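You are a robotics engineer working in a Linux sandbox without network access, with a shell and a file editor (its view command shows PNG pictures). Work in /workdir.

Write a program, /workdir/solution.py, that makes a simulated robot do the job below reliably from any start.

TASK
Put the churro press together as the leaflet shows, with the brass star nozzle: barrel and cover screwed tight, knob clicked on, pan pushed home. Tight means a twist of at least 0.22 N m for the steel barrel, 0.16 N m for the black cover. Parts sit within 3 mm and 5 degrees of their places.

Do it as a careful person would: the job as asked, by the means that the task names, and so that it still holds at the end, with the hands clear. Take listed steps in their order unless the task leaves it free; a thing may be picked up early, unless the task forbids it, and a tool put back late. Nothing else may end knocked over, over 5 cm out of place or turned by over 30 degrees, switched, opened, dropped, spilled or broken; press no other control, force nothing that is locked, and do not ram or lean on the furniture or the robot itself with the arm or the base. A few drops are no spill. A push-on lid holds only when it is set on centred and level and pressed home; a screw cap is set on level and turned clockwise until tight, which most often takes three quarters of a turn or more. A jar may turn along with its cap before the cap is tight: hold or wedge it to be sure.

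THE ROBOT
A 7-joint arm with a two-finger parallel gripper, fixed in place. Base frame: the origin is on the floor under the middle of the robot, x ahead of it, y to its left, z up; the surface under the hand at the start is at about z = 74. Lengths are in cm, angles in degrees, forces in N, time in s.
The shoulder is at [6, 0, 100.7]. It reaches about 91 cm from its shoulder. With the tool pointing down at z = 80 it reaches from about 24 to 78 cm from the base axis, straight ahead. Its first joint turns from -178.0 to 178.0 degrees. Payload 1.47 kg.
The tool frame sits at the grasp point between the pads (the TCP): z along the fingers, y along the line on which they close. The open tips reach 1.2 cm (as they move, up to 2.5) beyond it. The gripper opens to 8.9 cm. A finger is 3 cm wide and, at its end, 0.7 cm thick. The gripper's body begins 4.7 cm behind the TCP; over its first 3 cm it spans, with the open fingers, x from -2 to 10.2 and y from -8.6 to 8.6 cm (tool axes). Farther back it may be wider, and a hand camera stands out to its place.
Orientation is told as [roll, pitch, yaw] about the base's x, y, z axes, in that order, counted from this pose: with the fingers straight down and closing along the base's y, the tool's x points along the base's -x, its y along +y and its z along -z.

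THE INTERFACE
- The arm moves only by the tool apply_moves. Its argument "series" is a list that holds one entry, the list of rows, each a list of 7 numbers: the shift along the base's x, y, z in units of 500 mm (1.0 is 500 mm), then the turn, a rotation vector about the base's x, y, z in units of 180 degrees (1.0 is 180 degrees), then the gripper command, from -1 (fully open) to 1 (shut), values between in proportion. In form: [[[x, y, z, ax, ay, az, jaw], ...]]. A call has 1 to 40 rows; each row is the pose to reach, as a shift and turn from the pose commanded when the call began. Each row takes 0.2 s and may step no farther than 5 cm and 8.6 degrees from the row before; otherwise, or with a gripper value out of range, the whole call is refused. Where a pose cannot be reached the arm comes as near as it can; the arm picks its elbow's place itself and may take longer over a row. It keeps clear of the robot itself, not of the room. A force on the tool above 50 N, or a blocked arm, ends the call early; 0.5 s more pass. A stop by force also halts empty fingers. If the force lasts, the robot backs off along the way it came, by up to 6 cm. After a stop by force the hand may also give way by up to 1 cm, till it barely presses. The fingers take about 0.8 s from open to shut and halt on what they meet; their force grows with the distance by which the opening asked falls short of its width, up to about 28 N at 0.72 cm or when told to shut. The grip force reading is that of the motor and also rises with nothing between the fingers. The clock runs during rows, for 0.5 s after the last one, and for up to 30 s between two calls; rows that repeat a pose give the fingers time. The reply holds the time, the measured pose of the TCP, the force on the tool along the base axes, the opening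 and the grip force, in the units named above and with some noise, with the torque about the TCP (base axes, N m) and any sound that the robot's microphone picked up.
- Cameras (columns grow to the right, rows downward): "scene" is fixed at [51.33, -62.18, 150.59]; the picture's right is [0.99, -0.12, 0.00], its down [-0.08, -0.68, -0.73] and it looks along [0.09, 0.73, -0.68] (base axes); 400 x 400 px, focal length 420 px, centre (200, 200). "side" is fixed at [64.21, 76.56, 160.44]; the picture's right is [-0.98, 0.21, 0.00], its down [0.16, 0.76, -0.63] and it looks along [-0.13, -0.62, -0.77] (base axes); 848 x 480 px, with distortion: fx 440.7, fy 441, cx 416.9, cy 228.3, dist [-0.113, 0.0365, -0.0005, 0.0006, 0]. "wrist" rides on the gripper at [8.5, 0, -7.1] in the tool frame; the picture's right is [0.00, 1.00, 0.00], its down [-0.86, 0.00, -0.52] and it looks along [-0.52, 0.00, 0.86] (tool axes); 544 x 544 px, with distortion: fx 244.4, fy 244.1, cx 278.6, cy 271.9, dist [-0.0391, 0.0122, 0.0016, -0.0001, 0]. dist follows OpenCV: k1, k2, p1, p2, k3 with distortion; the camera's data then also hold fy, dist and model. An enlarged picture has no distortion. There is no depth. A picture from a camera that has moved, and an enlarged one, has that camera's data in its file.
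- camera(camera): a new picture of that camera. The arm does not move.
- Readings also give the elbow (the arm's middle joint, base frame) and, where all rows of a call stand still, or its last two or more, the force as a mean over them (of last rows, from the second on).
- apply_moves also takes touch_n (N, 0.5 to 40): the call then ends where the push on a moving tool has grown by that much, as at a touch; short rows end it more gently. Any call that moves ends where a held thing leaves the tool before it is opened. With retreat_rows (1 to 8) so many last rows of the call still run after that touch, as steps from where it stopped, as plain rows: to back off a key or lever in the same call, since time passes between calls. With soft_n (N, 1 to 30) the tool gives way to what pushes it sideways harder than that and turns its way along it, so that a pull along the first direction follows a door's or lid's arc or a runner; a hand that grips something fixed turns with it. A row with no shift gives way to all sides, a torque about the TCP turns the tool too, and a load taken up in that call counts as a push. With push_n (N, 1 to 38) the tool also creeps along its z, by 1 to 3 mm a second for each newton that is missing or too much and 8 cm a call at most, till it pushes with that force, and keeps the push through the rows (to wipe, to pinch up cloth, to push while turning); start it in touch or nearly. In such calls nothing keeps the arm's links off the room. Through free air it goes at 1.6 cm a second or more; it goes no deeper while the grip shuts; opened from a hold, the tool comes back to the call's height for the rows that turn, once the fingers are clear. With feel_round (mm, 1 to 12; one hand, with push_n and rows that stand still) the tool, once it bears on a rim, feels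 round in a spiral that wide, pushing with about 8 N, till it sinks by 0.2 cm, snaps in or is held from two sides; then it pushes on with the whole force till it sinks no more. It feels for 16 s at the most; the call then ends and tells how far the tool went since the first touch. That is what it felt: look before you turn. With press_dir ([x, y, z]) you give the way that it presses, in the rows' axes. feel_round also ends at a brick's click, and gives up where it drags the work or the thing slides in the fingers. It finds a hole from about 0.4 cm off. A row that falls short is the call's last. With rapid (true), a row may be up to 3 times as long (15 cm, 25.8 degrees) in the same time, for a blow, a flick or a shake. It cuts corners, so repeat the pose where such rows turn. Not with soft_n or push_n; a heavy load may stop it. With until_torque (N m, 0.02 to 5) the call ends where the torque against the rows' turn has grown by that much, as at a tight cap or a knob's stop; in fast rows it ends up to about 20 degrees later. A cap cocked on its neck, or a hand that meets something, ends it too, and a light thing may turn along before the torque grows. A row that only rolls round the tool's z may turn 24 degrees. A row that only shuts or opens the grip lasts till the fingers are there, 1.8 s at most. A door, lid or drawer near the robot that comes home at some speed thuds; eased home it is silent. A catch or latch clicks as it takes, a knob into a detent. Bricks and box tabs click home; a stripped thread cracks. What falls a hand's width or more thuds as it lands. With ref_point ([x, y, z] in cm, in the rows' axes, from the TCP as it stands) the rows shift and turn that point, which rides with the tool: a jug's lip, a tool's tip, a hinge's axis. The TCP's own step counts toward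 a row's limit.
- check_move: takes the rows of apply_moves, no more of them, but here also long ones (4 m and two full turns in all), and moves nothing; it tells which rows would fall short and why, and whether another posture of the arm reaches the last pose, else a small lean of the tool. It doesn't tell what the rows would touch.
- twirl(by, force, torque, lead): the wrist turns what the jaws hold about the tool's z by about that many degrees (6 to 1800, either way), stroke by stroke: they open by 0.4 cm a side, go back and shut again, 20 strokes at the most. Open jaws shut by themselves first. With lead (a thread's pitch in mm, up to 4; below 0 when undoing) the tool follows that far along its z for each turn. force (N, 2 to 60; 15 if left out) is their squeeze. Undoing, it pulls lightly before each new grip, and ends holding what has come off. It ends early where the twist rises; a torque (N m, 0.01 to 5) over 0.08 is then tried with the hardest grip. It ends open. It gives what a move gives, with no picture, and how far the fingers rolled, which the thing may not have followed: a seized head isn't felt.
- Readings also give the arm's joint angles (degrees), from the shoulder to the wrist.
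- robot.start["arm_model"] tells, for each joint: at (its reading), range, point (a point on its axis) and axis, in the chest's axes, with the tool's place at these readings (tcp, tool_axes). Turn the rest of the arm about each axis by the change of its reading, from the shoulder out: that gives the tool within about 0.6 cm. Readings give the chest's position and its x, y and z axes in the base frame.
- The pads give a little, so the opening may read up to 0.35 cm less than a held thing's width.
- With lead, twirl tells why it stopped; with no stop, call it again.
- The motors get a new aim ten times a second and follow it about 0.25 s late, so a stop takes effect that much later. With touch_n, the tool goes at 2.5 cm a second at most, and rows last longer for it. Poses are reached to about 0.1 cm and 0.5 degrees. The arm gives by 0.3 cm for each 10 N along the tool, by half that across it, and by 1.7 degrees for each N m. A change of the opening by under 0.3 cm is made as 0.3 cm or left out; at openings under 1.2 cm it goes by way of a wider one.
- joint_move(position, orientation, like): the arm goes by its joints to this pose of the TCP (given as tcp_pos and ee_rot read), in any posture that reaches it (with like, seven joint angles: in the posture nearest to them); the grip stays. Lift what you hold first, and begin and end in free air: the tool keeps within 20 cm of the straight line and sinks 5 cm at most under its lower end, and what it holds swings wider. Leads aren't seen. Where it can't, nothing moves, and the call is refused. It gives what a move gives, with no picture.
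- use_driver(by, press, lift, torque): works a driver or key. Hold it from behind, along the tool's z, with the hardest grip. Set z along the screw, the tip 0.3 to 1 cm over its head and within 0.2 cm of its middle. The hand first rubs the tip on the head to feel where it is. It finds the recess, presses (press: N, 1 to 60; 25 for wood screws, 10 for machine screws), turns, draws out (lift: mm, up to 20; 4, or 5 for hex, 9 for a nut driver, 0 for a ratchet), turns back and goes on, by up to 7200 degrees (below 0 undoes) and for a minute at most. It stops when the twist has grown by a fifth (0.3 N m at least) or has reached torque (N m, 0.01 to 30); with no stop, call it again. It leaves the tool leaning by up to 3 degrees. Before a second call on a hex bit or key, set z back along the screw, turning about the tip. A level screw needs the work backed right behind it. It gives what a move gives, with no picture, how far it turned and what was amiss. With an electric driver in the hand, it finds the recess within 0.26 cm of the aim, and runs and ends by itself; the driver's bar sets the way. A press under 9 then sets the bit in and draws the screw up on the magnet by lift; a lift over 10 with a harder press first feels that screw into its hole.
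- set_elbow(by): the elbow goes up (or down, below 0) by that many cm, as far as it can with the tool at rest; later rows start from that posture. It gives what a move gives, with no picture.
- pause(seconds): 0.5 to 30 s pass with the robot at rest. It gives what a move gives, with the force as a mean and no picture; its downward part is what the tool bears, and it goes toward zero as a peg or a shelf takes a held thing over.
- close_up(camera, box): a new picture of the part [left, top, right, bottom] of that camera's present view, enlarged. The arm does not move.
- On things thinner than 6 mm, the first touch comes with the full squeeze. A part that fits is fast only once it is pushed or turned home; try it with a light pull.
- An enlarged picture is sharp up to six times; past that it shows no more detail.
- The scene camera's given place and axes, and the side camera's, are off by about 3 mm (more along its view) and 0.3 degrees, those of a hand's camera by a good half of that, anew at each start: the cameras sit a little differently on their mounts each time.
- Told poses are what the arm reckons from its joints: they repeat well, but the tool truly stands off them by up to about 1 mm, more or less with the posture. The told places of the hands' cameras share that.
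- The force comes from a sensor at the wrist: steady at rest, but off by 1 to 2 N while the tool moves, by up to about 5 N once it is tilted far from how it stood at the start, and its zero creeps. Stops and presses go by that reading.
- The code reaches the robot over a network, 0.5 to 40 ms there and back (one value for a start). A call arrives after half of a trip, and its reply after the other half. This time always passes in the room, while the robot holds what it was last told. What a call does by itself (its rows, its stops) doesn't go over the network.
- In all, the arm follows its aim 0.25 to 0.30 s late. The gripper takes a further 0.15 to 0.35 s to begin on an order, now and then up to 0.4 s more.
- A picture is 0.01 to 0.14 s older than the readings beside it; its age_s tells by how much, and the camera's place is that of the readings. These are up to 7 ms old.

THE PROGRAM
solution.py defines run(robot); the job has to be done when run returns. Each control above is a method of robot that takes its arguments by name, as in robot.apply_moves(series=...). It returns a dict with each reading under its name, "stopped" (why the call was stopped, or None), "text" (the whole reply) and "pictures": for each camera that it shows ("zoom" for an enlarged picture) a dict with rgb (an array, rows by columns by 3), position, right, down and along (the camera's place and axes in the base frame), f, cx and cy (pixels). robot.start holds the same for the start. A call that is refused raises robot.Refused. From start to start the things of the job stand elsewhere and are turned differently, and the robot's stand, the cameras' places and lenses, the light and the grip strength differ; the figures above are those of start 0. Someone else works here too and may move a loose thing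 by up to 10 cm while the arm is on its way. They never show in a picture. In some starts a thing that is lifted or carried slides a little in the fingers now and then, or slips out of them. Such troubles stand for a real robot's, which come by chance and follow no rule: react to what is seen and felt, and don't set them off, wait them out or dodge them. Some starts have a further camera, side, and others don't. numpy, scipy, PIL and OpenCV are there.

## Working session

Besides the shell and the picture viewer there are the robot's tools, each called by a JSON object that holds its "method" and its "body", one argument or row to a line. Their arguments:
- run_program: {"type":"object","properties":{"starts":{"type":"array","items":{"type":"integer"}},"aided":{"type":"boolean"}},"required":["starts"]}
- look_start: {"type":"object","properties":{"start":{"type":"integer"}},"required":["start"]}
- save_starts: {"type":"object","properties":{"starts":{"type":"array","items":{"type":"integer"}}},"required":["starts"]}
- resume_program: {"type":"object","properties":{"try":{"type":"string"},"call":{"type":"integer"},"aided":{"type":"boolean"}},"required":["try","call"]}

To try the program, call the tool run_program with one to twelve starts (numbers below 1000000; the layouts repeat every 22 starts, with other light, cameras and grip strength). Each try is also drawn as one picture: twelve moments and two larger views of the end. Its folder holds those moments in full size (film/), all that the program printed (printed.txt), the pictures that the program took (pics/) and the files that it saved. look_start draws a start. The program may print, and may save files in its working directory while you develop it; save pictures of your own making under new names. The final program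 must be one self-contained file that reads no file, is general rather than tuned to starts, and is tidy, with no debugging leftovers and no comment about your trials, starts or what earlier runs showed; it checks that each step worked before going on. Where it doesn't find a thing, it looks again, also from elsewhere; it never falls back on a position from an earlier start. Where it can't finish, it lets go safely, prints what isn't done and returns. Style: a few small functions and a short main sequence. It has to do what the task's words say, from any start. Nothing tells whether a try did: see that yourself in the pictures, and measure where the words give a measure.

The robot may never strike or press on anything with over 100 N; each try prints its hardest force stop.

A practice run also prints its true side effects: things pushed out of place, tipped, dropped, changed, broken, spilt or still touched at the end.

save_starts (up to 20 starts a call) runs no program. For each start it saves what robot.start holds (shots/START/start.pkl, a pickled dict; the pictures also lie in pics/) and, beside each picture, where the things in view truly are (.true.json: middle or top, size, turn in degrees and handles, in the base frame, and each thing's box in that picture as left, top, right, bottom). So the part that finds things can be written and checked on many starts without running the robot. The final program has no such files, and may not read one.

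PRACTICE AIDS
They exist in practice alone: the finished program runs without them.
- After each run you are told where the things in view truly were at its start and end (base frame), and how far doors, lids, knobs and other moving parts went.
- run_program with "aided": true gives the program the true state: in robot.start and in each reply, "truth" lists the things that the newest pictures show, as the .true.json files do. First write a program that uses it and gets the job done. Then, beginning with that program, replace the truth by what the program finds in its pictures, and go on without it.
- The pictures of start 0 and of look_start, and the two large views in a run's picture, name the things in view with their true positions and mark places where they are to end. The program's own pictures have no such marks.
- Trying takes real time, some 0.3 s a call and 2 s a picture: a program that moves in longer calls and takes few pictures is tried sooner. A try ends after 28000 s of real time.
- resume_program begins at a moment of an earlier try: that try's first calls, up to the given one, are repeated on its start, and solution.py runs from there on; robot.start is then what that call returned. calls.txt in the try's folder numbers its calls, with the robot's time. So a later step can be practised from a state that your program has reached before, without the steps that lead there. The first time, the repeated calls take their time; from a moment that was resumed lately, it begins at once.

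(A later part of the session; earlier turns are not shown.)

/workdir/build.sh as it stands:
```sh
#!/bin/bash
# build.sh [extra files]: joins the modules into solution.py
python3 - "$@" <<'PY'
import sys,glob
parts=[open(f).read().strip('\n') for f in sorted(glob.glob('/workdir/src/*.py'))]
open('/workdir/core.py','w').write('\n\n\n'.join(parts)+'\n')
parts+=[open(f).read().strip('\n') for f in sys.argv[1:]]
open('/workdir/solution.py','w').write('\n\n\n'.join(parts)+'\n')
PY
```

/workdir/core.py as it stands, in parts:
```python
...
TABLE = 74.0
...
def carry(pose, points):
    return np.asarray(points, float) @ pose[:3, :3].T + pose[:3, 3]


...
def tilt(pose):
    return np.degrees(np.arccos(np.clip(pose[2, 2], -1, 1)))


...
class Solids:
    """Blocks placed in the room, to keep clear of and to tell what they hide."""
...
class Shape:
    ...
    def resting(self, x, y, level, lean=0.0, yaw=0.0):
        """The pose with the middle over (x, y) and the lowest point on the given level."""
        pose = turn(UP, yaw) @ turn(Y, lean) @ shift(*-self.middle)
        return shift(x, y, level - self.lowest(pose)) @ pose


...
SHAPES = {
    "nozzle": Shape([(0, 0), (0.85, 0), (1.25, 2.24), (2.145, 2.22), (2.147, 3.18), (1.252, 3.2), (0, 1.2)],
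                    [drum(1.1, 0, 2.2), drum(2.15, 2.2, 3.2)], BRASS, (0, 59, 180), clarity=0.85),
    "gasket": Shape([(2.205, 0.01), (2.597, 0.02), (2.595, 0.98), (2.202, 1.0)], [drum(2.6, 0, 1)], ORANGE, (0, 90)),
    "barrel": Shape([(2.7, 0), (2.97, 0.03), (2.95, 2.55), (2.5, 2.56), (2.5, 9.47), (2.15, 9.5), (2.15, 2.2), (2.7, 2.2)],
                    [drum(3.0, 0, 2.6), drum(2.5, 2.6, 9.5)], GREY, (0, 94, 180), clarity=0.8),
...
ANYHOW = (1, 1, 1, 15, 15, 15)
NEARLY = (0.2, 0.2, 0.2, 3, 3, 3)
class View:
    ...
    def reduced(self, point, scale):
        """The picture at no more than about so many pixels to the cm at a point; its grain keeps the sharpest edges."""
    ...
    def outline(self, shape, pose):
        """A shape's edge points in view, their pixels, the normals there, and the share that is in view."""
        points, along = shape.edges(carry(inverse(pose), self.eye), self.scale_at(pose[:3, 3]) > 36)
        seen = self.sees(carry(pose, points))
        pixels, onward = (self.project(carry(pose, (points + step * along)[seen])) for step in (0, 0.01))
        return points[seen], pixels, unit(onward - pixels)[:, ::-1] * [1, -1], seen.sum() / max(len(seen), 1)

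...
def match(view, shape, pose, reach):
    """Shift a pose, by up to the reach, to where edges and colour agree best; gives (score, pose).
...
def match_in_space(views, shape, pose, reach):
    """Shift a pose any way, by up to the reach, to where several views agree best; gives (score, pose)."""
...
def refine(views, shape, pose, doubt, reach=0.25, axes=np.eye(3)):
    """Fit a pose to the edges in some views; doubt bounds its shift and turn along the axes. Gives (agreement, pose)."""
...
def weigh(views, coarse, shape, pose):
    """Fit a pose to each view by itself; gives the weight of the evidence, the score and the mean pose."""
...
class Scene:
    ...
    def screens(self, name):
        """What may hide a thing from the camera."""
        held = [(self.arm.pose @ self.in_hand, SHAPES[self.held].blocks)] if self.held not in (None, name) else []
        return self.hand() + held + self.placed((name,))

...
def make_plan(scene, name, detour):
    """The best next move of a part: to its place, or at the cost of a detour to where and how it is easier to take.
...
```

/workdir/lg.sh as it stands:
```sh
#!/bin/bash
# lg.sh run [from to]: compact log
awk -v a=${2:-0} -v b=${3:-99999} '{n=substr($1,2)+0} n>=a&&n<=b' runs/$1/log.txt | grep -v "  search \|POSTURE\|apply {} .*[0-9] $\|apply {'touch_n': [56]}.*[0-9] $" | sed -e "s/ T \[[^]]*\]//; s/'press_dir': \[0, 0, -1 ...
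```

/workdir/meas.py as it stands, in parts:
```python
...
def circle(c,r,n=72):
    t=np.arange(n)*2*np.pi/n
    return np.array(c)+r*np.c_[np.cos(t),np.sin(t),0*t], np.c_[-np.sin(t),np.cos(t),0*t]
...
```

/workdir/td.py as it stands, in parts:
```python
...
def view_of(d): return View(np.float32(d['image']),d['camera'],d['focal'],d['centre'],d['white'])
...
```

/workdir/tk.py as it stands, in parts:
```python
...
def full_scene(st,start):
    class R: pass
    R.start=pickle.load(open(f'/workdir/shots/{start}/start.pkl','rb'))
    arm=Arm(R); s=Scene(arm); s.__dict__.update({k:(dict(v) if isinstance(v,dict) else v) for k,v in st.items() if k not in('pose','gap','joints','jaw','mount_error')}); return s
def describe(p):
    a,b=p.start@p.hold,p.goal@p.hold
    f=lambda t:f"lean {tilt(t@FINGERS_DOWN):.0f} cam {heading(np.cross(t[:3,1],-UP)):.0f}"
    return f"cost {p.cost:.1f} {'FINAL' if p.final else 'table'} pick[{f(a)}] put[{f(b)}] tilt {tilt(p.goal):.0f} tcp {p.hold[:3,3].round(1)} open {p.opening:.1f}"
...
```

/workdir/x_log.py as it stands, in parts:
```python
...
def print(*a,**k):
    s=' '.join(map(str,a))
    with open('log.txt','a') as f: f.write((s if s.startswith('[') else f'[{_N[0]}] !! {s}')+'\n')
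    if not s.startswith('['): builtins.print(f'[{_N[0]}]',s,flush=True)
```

View /workdir/v/a.jpg

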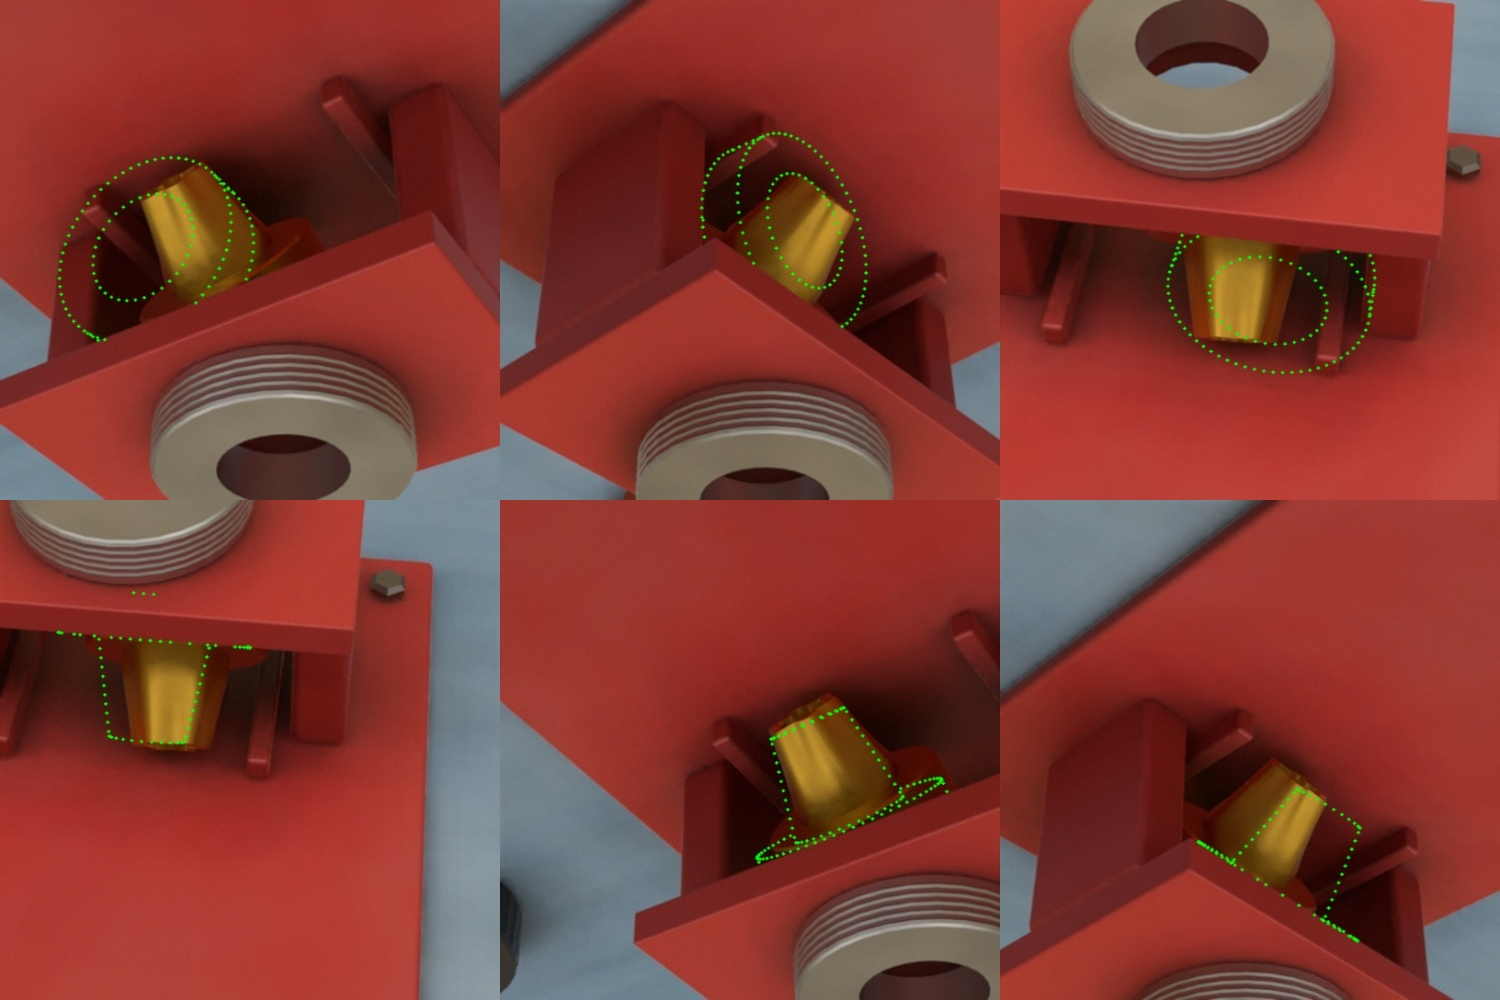

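```bash
cd /workdir && ./build.sh && cat dev.py | head -30; cat > t16.py <<'E'
from tk import *
def load(f):
    d=pickle.load(open(f,'rb')); views=[]
    for v in d['views']:
        w=view_of(v)
        if v['screens']:
            w.screens=Solids.__new__(Solids); w.screens.__dict__.update(v['screens'])
        views.append(w)
    return d,views
if __name__=='__main__':
  sh=SHAPES['nozzle']; ims=[]
  for n in (100,177,339):
    d,views=load(f'runs/055_start77/r{n}.pkl'); spot=d['spot']
    coarse=[view.reduced(spot, 30 / sh.span ** 0.5) for view in views]
    p=sh.resting(64.5,9.15,TABLE+0.6,59,0)
    p=match_in_space(coarse,sh,p,0.5)[1]
    p=refine(coarse,sh,p,ANYHOW,0.15)[1]
    w,sc,q=weigh(views,coarse,sh,p)
    print(n,w,sc,carry(q,sh.middle),tilt(q),[round(v.outline(sh,q)[3],2) for v in views],[round(refine([v],sh,q,NEARLY,0.15)[0],2) for v in views],[round(match(v,sh,q,0.1)[0],2) for v in coarse])
    row=[]
    for v in views:
        im=np.ascontiguousarray(np.uint8(v.image[:,:,::-1]))
        for u in v.outline(sh,q)[1]: cv2.circle(im,tuple(np.int32(u*16)),20,(0,255,0),-1,cv2.LINE_AA,4)
        row.append(cv2.resize(im,(400,400)))
    ims.append(np.hstack(row))
  cv2.imwrite('v/a.jpg',np.vstack(ims))
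  s=full_scene(d['state'],11); s.loose['nozzle']=q; s.shunned=[]
  pl=make_plan(s,'nozzle',8); print(describe(pl) if pl.hold is not None else None)
E
python3 t16.py
```

```text
from core import *
import pickle,json,time,glob,re
np.set_printoptions(suppress=True,precision=3,linewidth=160)
NAMES={'brass star nozzle':'nozzle','orange gasket':'gasket','white plunger':'plunger','wooden palm disc':'disc','steel drip pan':'pan','steel barrel':'barrel','black cover':'cover','red knob':'knob','nozzle block':'nozzle block'}
def truth(i):
    T={}
    for c in ['scene','wrist','side']:
        for t in json.load(open(f'shots/{i%22}/pics/000_{c}.true.json'))['things']:
            if t['name'] in NAMES: T[NAMES[t['name']]]=t
    return T
def pose_of(r):
    pose = shift(*r["tcp_pos"]); pose[:3, :3] = Rotation.from_euler("xyz", r["ee_rot"], degrees=True).as_matrix(); return pose @ FINGERS_DOWN
def draw(im,view,shape,pose,col=(0,255,0),k=1):
    for u in view.outline(shape,pose)[1]: cv2.circle(im,tuple(np.int32(((u+.5)*k-.5)*16)),10,col,-1,cv2.LINE_AA,4)
def bgr(view,k=1): return cv2.resize(np.uint8(np.clip(view.image[:,:,::-1],0,255)),None,fx=k,fy=k)
def grid(ims,cols,out,size=None):
    if size: ims=[cv2.resize(i,(size,size),interpolation=cv2.INTER_AREA) for i in ims]
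    ims=list(ims)
    while len(ims)%cols: ims.append(np.zeros_like(ims[0]))
    cv2.imwrite(out,np.vstack([np.hstack(ims[i:i+cols]) for i in range(0,len(ims),cols)]))
class FakeArm:
    gap=8.88
    def show(s,r):
        s.r=r; v=View.of(r['pictures']['wrist'],np.zeros(3)); s.pose=v.camera@turn(UP,-90)@turn(Y,CAMERA_LEAN)@shift(*-CAMERA)
    def ask(s,*a,**k): return s.r
100 3.255516963138153 0.19245958351090425 [64.562  9.173 76.074] 57.82871954883662 [np.float64(0.76), np.float64(0.37), np.float64(0.42)] [np.float64(0.99), np.float64(0.8), np.float64(0.81)] [np.float64(0.28), np.float64(0.23), np.float64(0.23)]
177 2.7583058625673575 0.1462015738168466 [64.531  9.158 76.176] 59.08628699858631 [np.float64(0.57), np.float64(0.8), np.float64(0.56)] [np.float64(0.62), np.float64(0.85), np.float64(0.78)] [np.float64(0.23), np.float64(0.26), np.float64(0.22)]
339 3.282567956272301 0.19582732673996778 [64.568  9.161 76.077] 57.745184749391214 [np.float64(0.76), np.float64(0.41), np.float64(0.36)] [np.float64(0.92), np.float64(0.79), np.float64(0.81)] [np.float64(0.28), np.float64(0.22), np.float64(0.25)]
None
```

View /workdir/v/a.jpg

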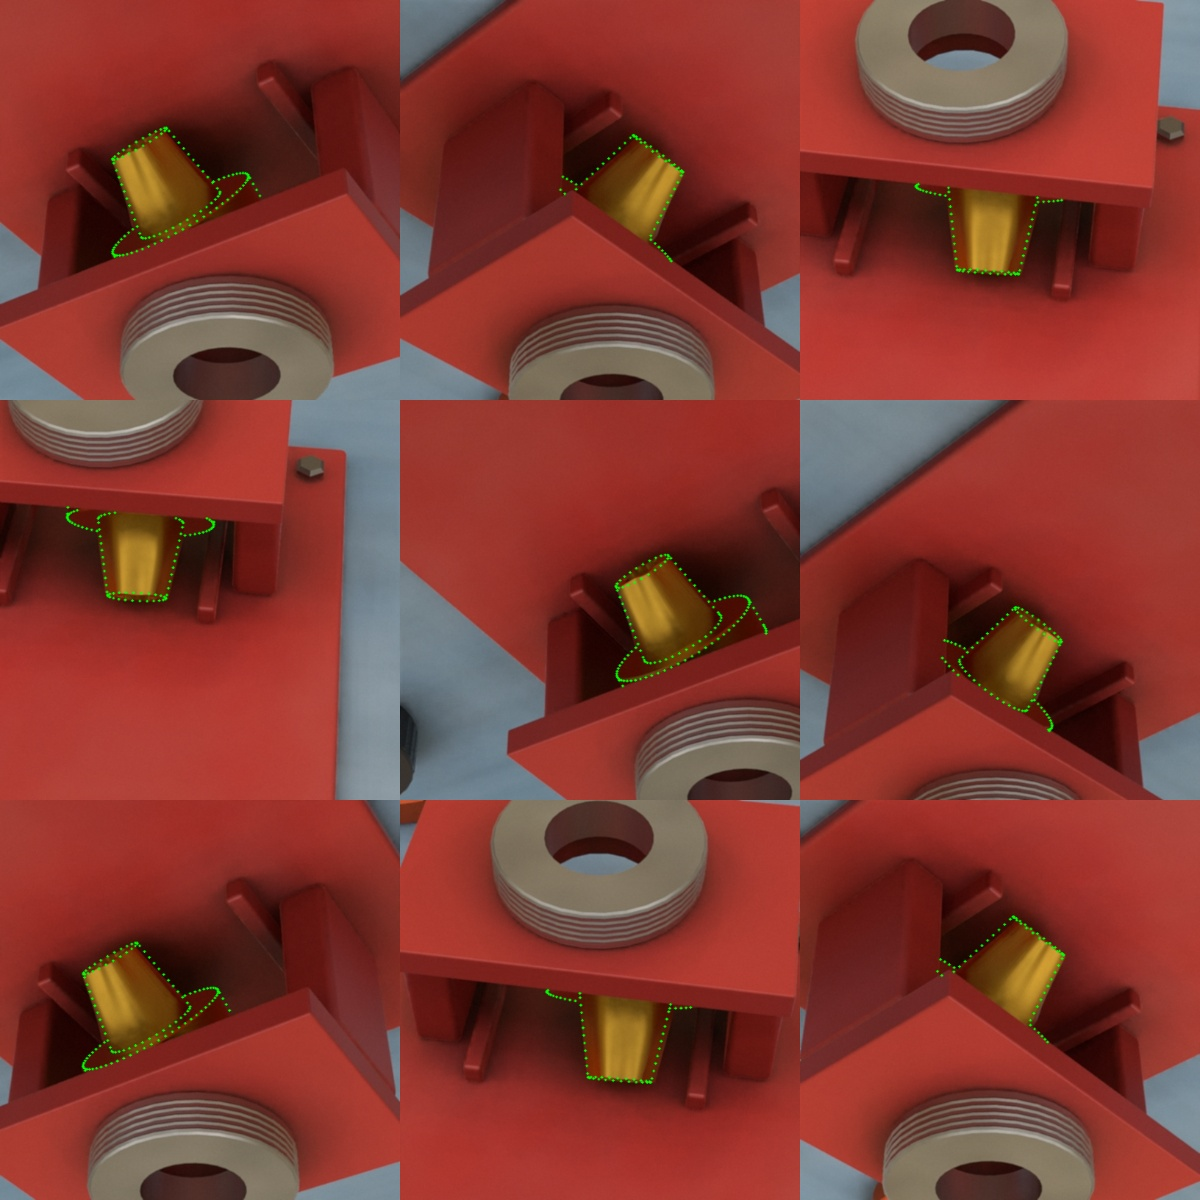

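```bash
cd /workdir && ./lg.sh 055_start79 545 675 | cut -c1-150; echo; ./lg.sh 055_start80 700 802 | cut -c1-150
```

```text
[546] apply {'touch_n': 3} [65.85 10.02 99.08] F [-0.2 0.3 1.1] gap 0.0 22.2 TOUCH
[547] apply {'push_n': 10, } [65.95 10.03 99.06] F [-1.2 -0.1 10.2] gap 0.0 21.6 
[548] apply {'push_n': 20, } [65.98 10.01 98.95] F [-5.9 -0.3 20.5] gap 0.0 21.5 heard: snap
[551] measure knob 1.05 at [65.83 10.01 94.33] d [ 0.05 0.04 -0.02] turn [-0.11 0.66 -0.01]
[551] == move pan cpu 115 t 1034.2
[557] inspect pan 0.52 mid [68.7 -6.72 74.89] tilt 0 moved [ 0.13 0.26 -0. ] was 0
[557] PLAN pan cost 5.9 final True from [68.7 -6.72 74. ] tilt 0 pick[lean 20 cam -74] put[lean 20 cam 180] goal [63.79 9.97 74.6 ] tcp [ 3.81 -0. 2.7
[561] measure pan 0.97 at [68.7 -6.69 74. ] d [-0. 0.03 -0. ] turn [ 0. 0. -0.09]
[566] apply {'touch_n': 15} [ 69.8 -10.39 79.82] F [ 0.3 0.3 -0.5] gap 5.4 27.7 
[566] == fit pan cpu 119 t 1056.8
[576] measure pan held 0.81 at [54.41 9.87 77.74] d [ 0.2 -0.07 0.14] turn [-0.26 1.63 0.08]
[577] SLID? pan 0.73 d [ 1.13 -0. 0.38] turn [ 0.26 11.65 0.36]
[578] apply {'touch_n': 5} [52.14 10.14 78.98] F [0.2 1.1 0.9] gap 1.44 2.4 TOUCH
[579] apply {'touch_n': 2} [52.1 10.07 78.99] F [-0.3 0.5 1.2] gap 0.27 24.8 TOUCH
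[580] apply {'touch_n': 8} [53.1 10.05 79.14] F [-0.3 0.5 0.1] gap 0.27 24.4 
[581] apply {'touch_n': 8} [53.31 10.09 79.08] F [-0.1 0.3 -0.1] gap 0.27 24.4 
[582] apply {'touch_n': 3} [53.89 10.08 79.18] F [-0.7 0.8 0.2] gap 0.27 24.4 TOUCH
[583] apply {'touch_n': 8} [53.04 9.93 79.2 ] F [-0.1 0.5 -0.2] gap 0.27 24.7 
[584] apply {'touch_n': 8} [53.34 9.92 79.14] F [ 0.1 0.5 -0.2] gap 0.27 25.1 
[585] apply {'touch_n': 3} [53.95 10.02 79.13] F [-1. 0.6 0.1] gap 0.27 24.4 TOUCH
[586] apply {'touch_n': 8} [53.1 10.1 79.14] F [-0.1 0.5 0. ] gap 0.27 25.4 
[587] apply {'touch_n': 8} [53.26 10.21 79.22] F [-0.2 0.5 -0.2] gap 0.27 24.8 
[588] apply {'touch_n': 3} [53.95 10.2 79.11] F [-0.8 0.6 0. ] gap 0.27 25.0 TOUCH
[589] apply {'touch_n': 8} [53.08 9.8 79.19] F [0.1 0.4 0. ] gap 0.27 24.7 
[590] apply {'touch_n': 8} [53.36 9.83 79.2 ] F [ 0. 0.6 -0.2] gap 0.27 24.5 
[591] apply {'touch_n': 3} [54.01 9.95 79.11] F [-0.7 0.3 0.1] gap 0.27 24.8 TOUCH
[592] apply {'touch_n': 8} [53.08 10.17 79.23] F [-0.1 0.3 -0.1] gap 0.27 25.0 
[593] apply {'touch_n': 8} [53.34 10.29 79.15] F [-0.3 0.4 -0.3] gap 0.27 24.3 
[594] apply {'touch_n': 3} [54.05 10.36 79.11] F [-0.8 0.5 0.3] gap 0.27 24.8 TOUCH
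[595] apply {'touch_n': 8} [53.08 9.66 79.23] F [ 0. 0.7 -0.2] gap 0.27 25.0 
[596] apply {'touch_n': 8} [53.28 9.71 79.09] F [0. 0.6 0. ] gap 0.27 24.5 
[597] apply {'touch_n': 3} [54.03 9.71 79.16] F [-0.9 0.6 -0.1] gap 0.27 24.6 TOUCH
[598] apply {'touch_n': 8} [53.11 10.39 79.14] F [-0.1 0.5 0. ] gap 0.27 24.4 
[599] apply {'touch_n': 8} [53.33 10.4 79.13] F [0. 0.8 0.3] gap 0.27 25.3 
[600] apply {'touch_n': 3} [54.05 10.47 79.16] F [-0.7 0.3 0.5] gap 0.27 24.8 TOUCH
[601] apply {'touch_n': 8} [53.09 9.59 79.17] F [0. 0.5 0.2] gap 0.27 24.5 
[602] apply {'touch_n': 8} [53.3 9.56 79.16] F [-0.5 0.4 0. ] gap 0.27 24.8 
[603] apply {'touch_n': 3} [54.04 9.64 79.17] F [-0.6 0.8 -0.1] gap 0.27 24.3 TOUCH
[604] apply {'touch_n': 8} [53.06 10.48 79.12] F [0. 0.4 0. ] gap 0.27 24.3 
[605] apply {'touch_n': 8} [53.35 10.55 79.19] F [-0.2 0.4 -0.2] gap 0.27 24.6 
[606] apply {'touch_n': 3} [54.09 10.52 79.11] F [-1. 0.5 0.1] gap 0.27 24.7 TOUCH
[606] !! Setback: the pan does not go between the rails.
[607] pause {'seconds': 1.5} [54.09 10.51 79.19] F [-0.4 0.5 0. ] gap 0.27 24.4 
[607] == move pan cpu 121 t 1133.8
[609] joint {} [55.84 9.6 87.85] F [0.8 0.5 1.7] gap 0.0 14.8 stopped: the held thing left the tool
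[609] !! Setback: the arm was stopped on its way: the held thing left the tool
[620] STOCK {'pan': (56.2, 9.3, 0, 0.72)}
[632] STUDY pan 0.53 spot [56.1 9.44 75.49] mid [56.18 9.39 75.53] tilt 1 low 0.55 off 0.13 views 3
[632] PLAN pan cost 9.1 final True from [56.18 9.39 74.6 ] tilt 0 pick[lean 20 cam 179] put[lean 20 cam 180] goal [63.79 9.97 74.6 ] tcp [ 3.81 -0. 2.
[642] measure pan 0.71 at [56.12 9.38 74.6 ] d [-0.06 -0.01 0. ] 
[647] apply {'touch_n': 15} [52.3 9.44 80.34] F [-0.1 0.6 -0.3] gap 5.4 27.5 
[647] == fit pan cpu 141 t 1207.1
[650] measure pan held 0.98 at [54.62 9.94 77.96] d [-0.04 -0. -0.03] turn [0.26 0.57 0.14]
[652] apply {'touch_n': 2} [52.76 10.01 77.41] F [0.1 0.4 0.7] gap 5.4 27.9 TOUCH
[653] apply {'touch_n': 8} [53.07 9.94 77.64] F [-0.2 0.6 -0.5] gap 5.4 28.2 
[654] apply {'touch_n': 8} [53.16 9.91 77.61] F [-0.1 0.3 -0.3] gap 5.4 27.6 
[655] apply {'touch_n': 3} [54.36 10.01 77.61] F [-0.3 -0.3 -0.1] gap 5.4 27.2 
[656] apply {'touch_n': 8} [59.33 9.97 77.56] F [ 0. -0.2 -0.2] gap 5.4 27.7 
[657] apply {'touch_n': 2} [59.34 9.99 77.42] F [0.1 0. 0.8] gap 5.4 27.6 TOUCH
[658] apply {'touch_n': 5} [59.94 10.03 77.43] F [-0.5 -0.1 0.6] gap 5.4 27.8 TOUCH
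[658] slide_in foot [-1.99 0.07 0.73]
[661] measure pan 1.01 at [63.49 10.06 74.76] d [-0.29 0.09 0.16] turn [-0.03 1.08 0.13]
[670] measure pan 1.20 at [64.04 10. 74.52] d [ 0.23 0.03 -0.08] turn [ 0.06 -1.43 -0.18]
[675] !! The churro press is put together.

[700] == move pan cpu 155 t 1242.5
[712] STUDY pan 0.63 spot [ 52. -14. 74.89] mid [ 52.08 -14.22 74.84] tilt 1 low -0.13 off 0.14 views 3
[712] PLAN pan cost 5.5 final True from [ 52.08 -14.22 74. ] tilt 0 pick[lean 20 cam -15] put[lean 20 cam 180] goal [64.15 9.84 74.6 ] tcp [ 3.81 -0. 
[717] measure pan 1.14 at [ 52.04 -14.18 74. ] d [-0.04 0.05 -0. ] 
[722] apply {'touch_n': 15} [ 55.78 -15.2 79.79] F [0.7 0.5 0.4] gap 5.41 27.5 
[722] == fit pan cpu 174 t 1290.7
[731] measure pan held 1.00 at [54.57 9.77 77.84] d [ 0.4 -0.08 -0.05] turn [-0.27 0.69 -0.28]
[733] apply {'touch_n': 2} [53.53 9.92 77.52] F [0.1 0.3 1.4] gap 5.41 27.8 TOUCH
[734] apply {'touch_n': 8} [53.82 10. 77.73] F [0.6 0.6 0.9] gap 5.41 26.9 
[735] apply {'touch_n': 8} [54. 9.93 77.75] F [0.2 0.5 1.4] gap 5.41 27.0 
[736] apply {'touch_n': 3} [55.16 9.92 77.75] F [0.1 1.6 0.8] gap 5.41 27.2 
[737] apply {'touch_n': 8} [60.11 9.94 77.75] F [-1.4 1.4 0.9] gap 5.41 26.6 
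[738] apply {'touch_n': 2} [60.1 9.95 77.75] F [0. 1.1 1.1] gap 5.41 27.0 TOUCH
[739] apply {'touch_n': 5} [60.1 9.94 77.75] F [-0.2 0.9 1. ] gap 5.41 27.4 TOUCH
[740] apply {'touch_n': 12} [60.1 9.94 77.75] F [-1.1 1.3 1.6] gap 5.41 26.7 TOUCH
[740] !! Setback: the pan does not go home.
[741] pause {'seconds': 1.5} [60.11 9.94 77.75] F [-0.2 1.2 1.3] gap 5.41 26.8 
[742] measure pan held 1.01 at [63.52 9.82 74.89] d [ 0.02 -0.01 0.05] turn [-0.23 0.25 0.36]
[743] apply {'touch_n': 15} [52.48 9.94 77.98] F [0.3 0.5 0.5] gap 5.41 26.7 
[744] apply {'touch_n': 15} [52.45 9.93 80.97] F [0.1 0.5 0.3] gap 5.41 26.9 
[753] apply {'touch_n': 4} [ 55.27 -12.85 77.58] F [0.3 0.7 1.6] gap 5.41 27.1 
[754] apply {'touch_n': 3} [ 55.27 -12.85 77.54] F [0.4 0.4 2. ] gap 5.41 27.4 TOUCH
[757] pause {'seconds': 1.5} [ 56.48 -13.21 80.88] F [0.5 0.2 0.6] gap 7.04 0.2 
[757] == move pan cpu 177 t 1353.9
[770] STUDY pan 0.62 spot [ 52. -12. 74.89] mid [ 51.55 -12.08 74.88] tilt 2 low -0.19 off 0.22 views 3
[770] PLAN pan cost 7.0 final True from [ 51.55 -12.08 74. ] tilt 0 pick[lean 20 cam -13] put[lean 20 cam 180] goal [64.15 9.84 74.6 ] tcp [ 3.81 -0. 
[775] measure pan 1.19 at [ 51.56 -12.03 74. ] d [ 0. 0.05 -0. ] 
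[780] apply {'touch_n': 15} [ 55.33 -12.93 79.79] F [0.5 0.2 0. ] gap 5.41 27.5 
[780] == fit pan cpu 194 t 1399.5
[787] measure pan held 1.07 at [55.06 9.7 78.05] d [-0.17 -0.13 -0.11] turn [ 0.23 -0.17 0.18]
[789] apply {'touch_n': 2} [53.05 9.95 77.4 ] F [0.3 0.4 1.4] gap 5.41 27.9 TOUCH
[790] apply {'touch_n': 8} [53.2 9.96 77.51] F [0.4 0.5 0.5] gap 5.41 27.5 
[791] apply {'touch_n': 8} [53.51 10. 77.62] F [0.6 0.2 0.3] gap 5.41 28.2 
[792] apply {'touch_n': 3} [54.56 9.94 77.56] F [0.2 0. 0.3] gap 5.41 27.5 
[793] apply {'touch_n': 8} [59.62 9.92 77.6 ] F [0.2 0.1 0.4] gap 5.41 28.0 
[794] apply {'touch_n': 2} [59.62 9.94 77.39] F [0.4 0.3 1.4] gap 5.41 27.6 TOUCH
[795] apply {'touch_n': 5} [60.04 9.94 77.4 ] F [0. 0.3 1.6] gap 5.41 27.4 TOUCH
[795] slide_in foot [-2.15 -0.03 0.8 ]
[798] measure pan 1.05 at [64.18 9.82 74.61] d [ 0.03 -0.03 0.01] turn [-0. 0.04 -0.12]
[802] !! The churro press is put together.
```

```bash
cd /workdir && ./lg.sh 055_start84 150 345 | cut -c1-150; echo; ./lg.sh 055_start85 405 470 | cut -c1-150
```

```text
[150] apply {'touch_n': 15} [67.99 23.43 80.35] F [ 0. -0.3 -2.6] gap 5.01 27.1 
[151] FORCED DROP barrel [67.28 25.31 89.88]
[152] apply {} [68.01 23.43 90.49] F [-0.4 0.1 0.1] gap 6.53 0.1 heard: thud
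[153] pause {'seconds': 0.5} [68.01 23.43 90.5 ] F [-0.3 0. 0.2] gap 6.53 0.1 
[154] !! Setback: test drop of the barrel.
[155] pause {'seconds': 1.5} [68.04 23.44 90.52] F [-0.4 0.1 0.1] gap 0.0 20.8 
[155] == move barrel cpu 39 t 239.4
[163] STOCK {'barrel': (71.5, 17.6, 180, 0.4)}
[176] STUDY barrel 0.34 spot [71.85 17.61 78.75] mid [71.49 17.43 78.98] tilt 172 low -0.05 off 0.95 views 3
[180] measure barrel 0.24 at [71.92 17.92 83.67] d [-0.03 -0.02 -0.02] turn [-0.12 -0.1 0.26]
[180] PLAN barrel cost 31.8 final False from [71.96 17.93 83.73] tilt 172 pick[lean 53 cam -64] put[lean 36 cam -18] goal [44.51 34.53 77.15] tcp [ 1.
[189] measure barrel 0.30 at [72.67 17.08 83.71] d [ 0.74 -0.84 -0.03] turn [ 0.15 -0.23 0.1 ]
[189] !! Setback: the barrel is not where it was.
[190] pause {'seconds': 1.5} [68.65 24.36 82.52] F [ 0.1 -0.8 0.8] gap 5.76 0.0 
[190] == move barrel cpu 58 t 298.7
[197] STOCK {'barrel': (76.8, 17.3, 180, 0.57)}
[210] STUDY barrel 0.07 spot [71.49 17.43 79.03] mid [76.17 17.1 83.62] tilt 26 low 4.07 off 6.94 views 3
[238] STUDY barrel 0.34 spot [76.76 17.38 78.75] mid [76.87 17.4 78.42] tilt 180 low -0.34 off 0.34 views 3
[242] measure barrel 0.87 at [76.79 17.35 83.3 ] d [-0.04 -0.02 0.13] turn [ 0.43 -0.45 0. ]
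[242] PLAN barrel cost 30.7 final False from [76.84 17.38 83.5 ] tilt 180 pick[lean 60 cam -60] put[lean 26 cam 27] goal [44.22 38.15 77.15] tcp [ 0.6
[247] measure barrel 0.62 at [76.78 17.39 83.5 ] d [-0.05 0.01 -0. ] 
[247] !! Setback: the barrel is not where it was.
[248] pause {'seconds': 1.5} [73.27 23.54 81.36] F [ 0.5 -0.5 0.4] gap 6.57 0.0 
[248] == move barrel cpu 80 t 388.8
[277] STUDY barrel 0.36 spot [76.84 17.38 78.75] mid [76.85 17.39 78.43] tilt 180 low -0.33 off 0.33 views 3
[281] measure barrel 0.83 at [76.77 17.33 83.33] d [-0.08 -0.03 0.16] turn [ 0.54 0.02 -0.01]
[281] PLAN barrel cost 34.2 final False from [76.77 17.37 83.5 ] tilt 180 pick[lean 60 cam -60] put[lean 26 cam 72] goal [41.47 40.51 77.15] tcp [ 0.6
[286] measure barrel 0.59 at [76.72 17.44 83.5 ] d [-0.05 0.07 -0. ] turn [ 0. -0. 0.02]
[286] !! Setback: the barrel is not where it was.
[287] pause {'seconds': 1.5} [73.18 23.57 81.37] F [ 0.1 -0.6 0.7] gap 6.57 0.0 
[287] == move barrel cpu 96 t 455.3
[316] STUDY barrel 0.35 spot [76.77 17.37 78.75] mid [76.86 17.39 78.43] tilt 180 low -0.32 off 0.32 views 3
[320] measure barrel 0.84 at [76.8 17.33 83.31] d [-0.06 -0.01 0.13] turn [ 0.52 0.08 -0.01]
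[320] PLAN barrel cost 36.3 final False from [76.8 17.37 83.5 ] tilt 180 pick[lean 40 cam 120] put[lean 46 cam -33] goal [36.03 38.58 77.15] tcp [-1.6
[327] measure barrel 0.91 at [76.67 17.58 83.67] d [-0.13 0.21 0.17] 
[332] apply {'touch_n': 15} [75.84 18.97 80.83] F [ 0.3 -0.3 -2.1] gap 4.88 27.7 
[339] measure barrel held 0.85 at [36.07 38.48 81.15] d [0.11 0.09 0.11] turn [-0.3 -0.13 0.06]
[340] SLID? barrel 0.88 d [0.12 0.09 0.05] turn [-0.39 0.67 0.08]
[341] apply {'touch_n': 4} [40.91 35.49 79.18] F [ 0.4 -0.4 -2.1] gap 4.88 27.6 
[342] apply {'touch_n': 3} [40.92 35.48 78.43] F [ 0.4 -0.4 -2.4] gap 4.88 27.1 TOUCH
[344] == move barrel cpu 113 t 551.2

[405] STUDY plunger 0.40 spot [49.97 -6.72 75.35] mid [50. -7.23 75.29] tilt 97 low -0.17 off 0.22 views 3
[405] PLAN plunger cost 18.1 final False from [56.46 -6.86 76.32] tilt 98 pick[lean 60 cam 1] put[lean 40 cam 117] goal [40. 36. 74.] tcp [ 1.94 -0. 5
[415] measure plunger 0.83 at [56.54 -6.9 76.32] d [ 0.08 -0.02 -0. ] 
[420] apply {'touch_n': 15} [50.51 -6.7 80.36] F [ 0.9 -1. -0.8] gap 1.36 28.6 
[421] joint {} [51.16 -6.76 85.78] F [ 0.8 -1. 0. ] gap 0.0 20.8 stopped: the held thing left the tool
[421] !! Setback: the arm was stopped on its way: the held thing left the tool
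[422] pause {'seconds': 1.5} [51.17 -6.76 85.77] F [ 1. -1. -0.1] gap 0.0 21.1 
[422] == move plunger cpu 125 t 792.1
[432] STOCK {'plunger': (45.0, -5.4, 98, 0.53)}
[440] STUDY plunger 0.42 spot [44.72 -6.43 75.35] mid [44.93 -5.73 75.34] tilt 98 low -0.07 off 0.09 views 3
[440] PLAN plunger cost 19.6 final False from [51.32 -6.79 76.32] tilt 98 pick[lean 59 cam -9] put[lean 40 cam -48] goal [40. 36. 74.] tcp [ 1.43 -0. 
[441] !! Setback: no clear way for the arm.
[442] pause {'seconds': 1.5} [ 46.21 -10.14 94.77] F [ 1. -0.8 0. ] gap 3.03 0.1 
[442] == move plunger cpu 136 t 829.3
[454] STUDY plunger 0.42 spot [44.93 -5.73 75.35] mid [44.94 -5.75 75.39] tilt 98 low -0.04 off 0.15 views 3
[454] PLAN plunger cost 23.0 final False from [51.33 -6.81 76.32] tilt 98 pick[lean 32 cam 168] put[lean 70 cam 42] goal [40. 36. 74.] tcp [-2.06 0. 4
[459] measure plunger 0.85 at [51.44 -6.84 76.32] d [ 0.11 -0.01 0. ] 
[464] apply {'touch_n': 15} [46.62 -5.5 80.57] F [ 1. -1. -0.6] gap 1.39 27.7 
[466] REFUSED joint_move {'position': [53.84765235712537, 8.064896075616815, 91.39536315881125], 'orientation': [32.10112020791125, -27.63853687744513
[470] REFUSED joint_move {'position': [47.03575520333119, 14.946666726968232, 88.0076198252563], 'orientation': [25.842284256088004, 13.94479989271747
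```

```bash
cd /workdir && python3 -c "
import cv2,numpy as np
cv2.imwrite('v/a.jpg',np.hstack([cv2.resize(cv2.imread(f'runs/055_start80/m{n}_pan.jpg'),(544,544)) for n in (731,742,787)]))"; grep -h "measure pan held\|slide_in foot" runs/05[125]*/log.txt runs/048*/log.txt | cut -c1-110 | sed 's/  */ /g' | paste - - | head -50
```

```text
[489] measure pan held 0.92 at [54.91 5. 77.85] d [-0.05 0. 0.03] turn [ 0.07 0.52 -0.29]	[498] slide_in foot [-1.91 0.03 0.6 ]
[505] measure pan held 1.02 at [55.1 0.18 77.85] d [ 0.16 -0.11 0.21] turn [ 0. 0.68 -0.15]	[513] slide_in foot [-1.85 0.05 0.57]
[456] measure pan held 0.99 at [53.9 -5.96 78.01] d [-0.09 -0.08 -0. ] turn [0.29 0.47 0.06]	[518] measure pan held 0.84 at [59.98 15.12 78.07] d [-0.11 0.13 -0.18] turn [-0.27 -1.19 -0.31]
[527] slide_in foot [-2.02 -0.02 0.71]	[326] measure pan held 1.00 at [54.5 20.27 78.01] d [ 0.18 0.16 -0.15] turn [-0.11 0.65 -0.15]
[334] slide_in foot [-2.09 0.04 0.69]	[449] measure pan held 0.85 at [54.69 10.07 77.9 ] d [0.02 0.05 0.01] turn [ 0.64 0.31 -0.1 ]
[458] slide_in foot [-1.94 -0.01 1.01]	[364] measure pan held 1.07 at [54.56 9.96 77.99] d [ 0.11 0. -0.16] turn [ 0.2 -0.15 0.27]
[372] slide_in foot [-2.11 -0.02 0.7 ]	[351] measure pan held 0.98 at [ 49.81 -22.1 77.9 ] d [-0.13 0.15 0.08] turn [0.36 0.41 0.25]
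[385] measure pan held 1.08 at [54.77 -0.2 77.82] d [-0.09 0.12 0.02] turn [ 0.29 0.86 -0.34]	[393] slide_in foot [-1.96 0.08 0.57]
[387] measure pan held 0.96 at [54.62 9.94 77.92] d [ 0.07 0.01 -0.02] turn [ 0.43 0.27 -0.03]	[395] slide_in foot [-1.72 -0.07 0.62]
[357] measure pan held 0.99 at [ 52.02 -13.89 78.07] d [-0.03 -0.09 -0.01] turn [0.69 0.72 0.18]	[395] measure pan held 0.99 at [54.57 10.24 78.01] d [ 0.16 0.18 -0.23] turn [-0.05 0.1 -0.36]
[403] slide_in foot [-2.07 -0.01 0.76]	[428] measure pan held 1.06 at [54.76 10.14 77.99] d [ 0.13 0.13 -0.14] turn [ 0.04 0.41 -0.17]
[436] slide_in foot [-2.03 -0. 0.7 ]	[339] measure pan held 1.05 at [54.77 9.98 78.07] d [ 0.22 0.03 -0.25] turn [ 0.27 0.48 -0.21]
[347] slide_in foot [-2.06 -0.01 0.78]	[337] measure pan held 1.09 at [54.86 5.29 77.89] d [-0.15 0.12 -0. ] turn [-0.44 0.09 -0.21]
[345] slide_in foot [-2.01 0.02 0.69]	[423] measure pan held 1.10 at [ 72.82 -20.84 76.94] d [-0.09 0.01 -0.03] turn [-0.38 -0.55 0.03]
[460] measure pan held 1.09 at [ 68.76 -19.19 77.03] d [-0.15 -0. 0.08] turn [ 0.25 -0.07 0.17]	[501] measure pan held 1.17 at [54.92 4.94 77.93] d [0.07 0.09 0. ] turn [ 0.64 -0.08 0.16]
[509] slide_in foot [-1.9 -0. 0.7]	[764] measure pan held 0.96 at [59.62 9.82 77.91] d [ 0.04 -0.01 -0.01] turn [-0. 0.08 -0.1 ]
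[778] slide_in foot [-1.8 0.14 0.67]	[610] measure pan held 1.00 at [ 49.89 -21.78 77.98] d [-0.17 -0.12 0. ] turn [-0.29 0.47 0.28]
[644] measure pan held 0.85 at [54.94 0.14 78.08] d [ 0.15 -0.07 -0.01] turn [-1.44 -1.06 -0.35]	[653] slide_in foot [-2.02 0.01 0.91]
[663] measure pan held 1.09 at [54.88 10.09 78. ] d [-0.01 0.09 -0.09] turn [ 0.01 0.34 -0.04]	[671] slide_in foot [-2.08 -0.01 0.73]
[623] measure pan held 0.96 at [59.99 14.79 77.86] d [-0.12 -0.02 0.06] turn [-0.22 0.03 -0.38]	[637] slide_in foot [-1.86 0.11 0.58]
[574] measure pan held 1.02 at [ 45.93 -27.88 77.98] d [-0.13 -0.09 0.02] turn [ 0.96 -0. -0.29]	[608] measure pan held 1.01 at [55.08 -0.04 77.83] d [ 0.04 -0.01 0.14] turn [-0.09 0.36 0.29]
[616] slide_in foot [-1.86 -0.01 0.78]	[1060] measure pan held 1.06 at [54.61 10.36 77.99] d [ 0.16 0.12 -0.15] turn [0.46 0.34 0.38]
[1068] slide_in foot [-2.07 -0.01 0.74]	[677] measure pan held 1.07 at [54.52 20.37 78.06] d [ 0.15 0.11 -0.14] turn [-0.45 0.58 -0.28]
[685] slide_in foot [-2.12 0.03 0.75]	[741] measure pan held 0.77 at [54.25 4.8 77.65] d [ 0.68 -0.09 0.05] turn [-0.04 1.61 0. ]
[744] measure pan held 0.74 at [54.26 4.81 77.64] d [ 0.67 -0.09 0.06] turn [ 0.02 1.54 -0.03]	[787] measure pan held 0.91 at [55.12 4.8 78.14] d [-0.27 -0.07 -0.14] turn [-0.39 -1.49 -0.21]
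[796] slide_in foot [-2. 0.02 0.71]	[594] measure pan held 1.05 at [55.06 0.25 77.85] d [ 0.03 -0.06 0.09] turn [-0.66 0.88 0.5 ]
[602] slide_in foot [-2.14 -0.01 0.71]	[450] measure pan held 0.85 at [54.08 -6.1 78.02] d [0.03 0.08 0.01] turn [-0.22 0.92 0.11]
[483] measure pan held 1.07 at [59.91 14.75 78.06] d [-0.12 -0.11 -0.09] turn [-0.15 0.16 0.06]	[491] slide_in foot [-2.02 -0.04 0.75]
[506] measure pan held 1.13 at [54.44 9.81 77.98] d [ 0.2 -0.09 -0.18] turn [ 0.29 -0.05 0.39]	[514] slide_in foot [-2.01 -0.04 0.72]
[488] measure pan held 0.97 at [ 49.73 -22. 78. ] d [-0.21 0.14 -0.02] turn [ 0.34 0.13 -0.07]	[522] measure pan held 1.12 at [54.72 -0.21 77.91] d [ 0. 0.11 -0.01] turn [ 0.38 -0.33 0.01]
[530] slide_in foot [-1.87 0.04 0.67]	[576] measure pan held 0.81 at [54.41 9.87 77.74] d [ 0.2 -0.07 0.14] turn [-0.26 1.63 0.08]
[650] measure pan held 0.98 at [54.62 9.94 77.96] d [-0.04 -0. -0.03] turn [0.26 0.57 0.14]	[658] slide_in foot [-1.99 0.07 0.73]
[696] measure pan held 0.99 at [ 51.93 -14.07 78.02] d [-0.04 0.06 0.01] turn [-2.1 0.32 0.16]	[731] measure pan held 1.00 at [54.57 9.77 77.84] d [ 0.4 -0.08 -0.05] turn [-0.27 0.69 -0.28]
[742] measure pan held 1.01 at [63.52 9.82 74.89] d [ 0.02 -0.01 0.05] turn [-0.23 0.25 0.36]	[787] measure pan held 1.07 at [55.06 9.7 78.05] d [-0.17 -0.13 -0.11] turn [ 0.23 -0.17 0.18]
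[795] slide_in foot [-2.15 -0.03 0.8 ]	[751] measure pan held 1.16 at [ 51.33 -13.75 83.84] d [ 0.08 -0.06 0.09] turn [ 0. -0.29 -0.19]
[788] measure pan held 1.01 at [55. 10.1 78.02] d [-0.09 0.05 -0.08] turn [-0.16 0.38 -0.14]	[796] slide_in foot [-2.15 -0.07 0.73]
[667] measure pan held 1.04 at [54.67 10.23 77.9 ] d [ 0.11 0.11 -0.06] turn [-0.04 0.46 0.07]	[675] slide_in foot [-2.07 -0.07 0.69]
[524] measure pan held 1.01 at [55.03 4.97 78.05] d [ 0.14 -0.01 -0.02] turn [-1.42 0.1 -1.11]	[532] slide_in foot [-1.85 0.01 0.58]
[763] measure pan held 1.06 at [54.64 9.76 78. ] d [ 0.1 -0.13 -0.16] turn [-0.3 0.03 -0.27]	[771] slide_in foot [-2.11 0.03 0.75]
[799] measure pan held 0.98 at [54.8 4.85 78.02] d [ 0.09 -0.07 -0.2 ] turn [-0.14 0.44 0.29]	[807] slide_in foot [-2.05 0. 0.79]
[424] measure pan held 1.07 at [54.63 10.15 77.99] d [ 0.07 0.14 -0.12] turn [0.28 0.37 0.07]	[432] slide_in foot [-2.09 -0.02 0.75]
[484] measure pan held 1.13 at [54.57 4.76 77.96] d [ 0.09 -0.11 -0.08] turn [0.27 0.13 0.12]	[492] slide_in foot [-2.04 -0.04 0.68]
[526] measure pan held 0.75 at [55.24 10.18 77.96] d [-0.26 0.08 0.02] turn [ 0.49 -0.56 -0.06]	[529] measure pan held 0.86 at [54.33 10.17 77.66] d [0.66 0.06 0.01] turn [0.02 2.04 0.4 ]
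[564] measure pan held 0.91 at [54.98 10.16 77.88] d [-0.07 0.04 0.02] turn [0.11 0.29 0.08]	[573] slide_in foot [-2.02 0.03 0.65]
[314] measure pan held 1.05 at [ 72.91 -20.61 77.1 ] d [ 0.04 0.17 -0.11] turn [ 0.23 -0.15 0.45]	[351] measure pan held 0.97 at [55.14 5.03 78.1 ] d [-0.22 0.03 -0.15] turn [ 0.26 -0.1 -0.06]
[359] slide_in foot [-2.15 -0.05 0.83]	[499] measure pan held 0.98 at [59.63 9.81 77.98] d [ 0.1 -0.1 -0.12] turn [-0.13 0.9 -0.26]
[507] slide_in foot [-1.95 -0.02 0.9 ]	[360] measure pan held 1.06 at [ 49.68 -21.98 77.96] d [-0.31 0.12 0.04] turn [0.35 0.03 0.31]
[394] measure pan held 1.02 at [54.72 -0.2 77.94] d [0.03 0.06 0. ] turn [ 0.09 1.32 -0.52]	[402] slide_in foot [-1.94 0.07 0.67]
[323] measure pan held 1.08 at [54.97 9.87 77.96] d [-0.11 -0.1 -0.01] turn [ 0.1 0.36 -0.14]	[331] slide_in foot [-1.99 0. 0.67]
[456] measure pan held 0.97 at [53.98 -5.97 77.97] d [-0.02 -0.01 0.02] turn [-0.02 -0.45 -0.04]	[560] measure pan held 1.03 at [59.63 15.01 77.9 ] d [0.01 0.05 0. ] turn [0.66 0.69 0.12]
```

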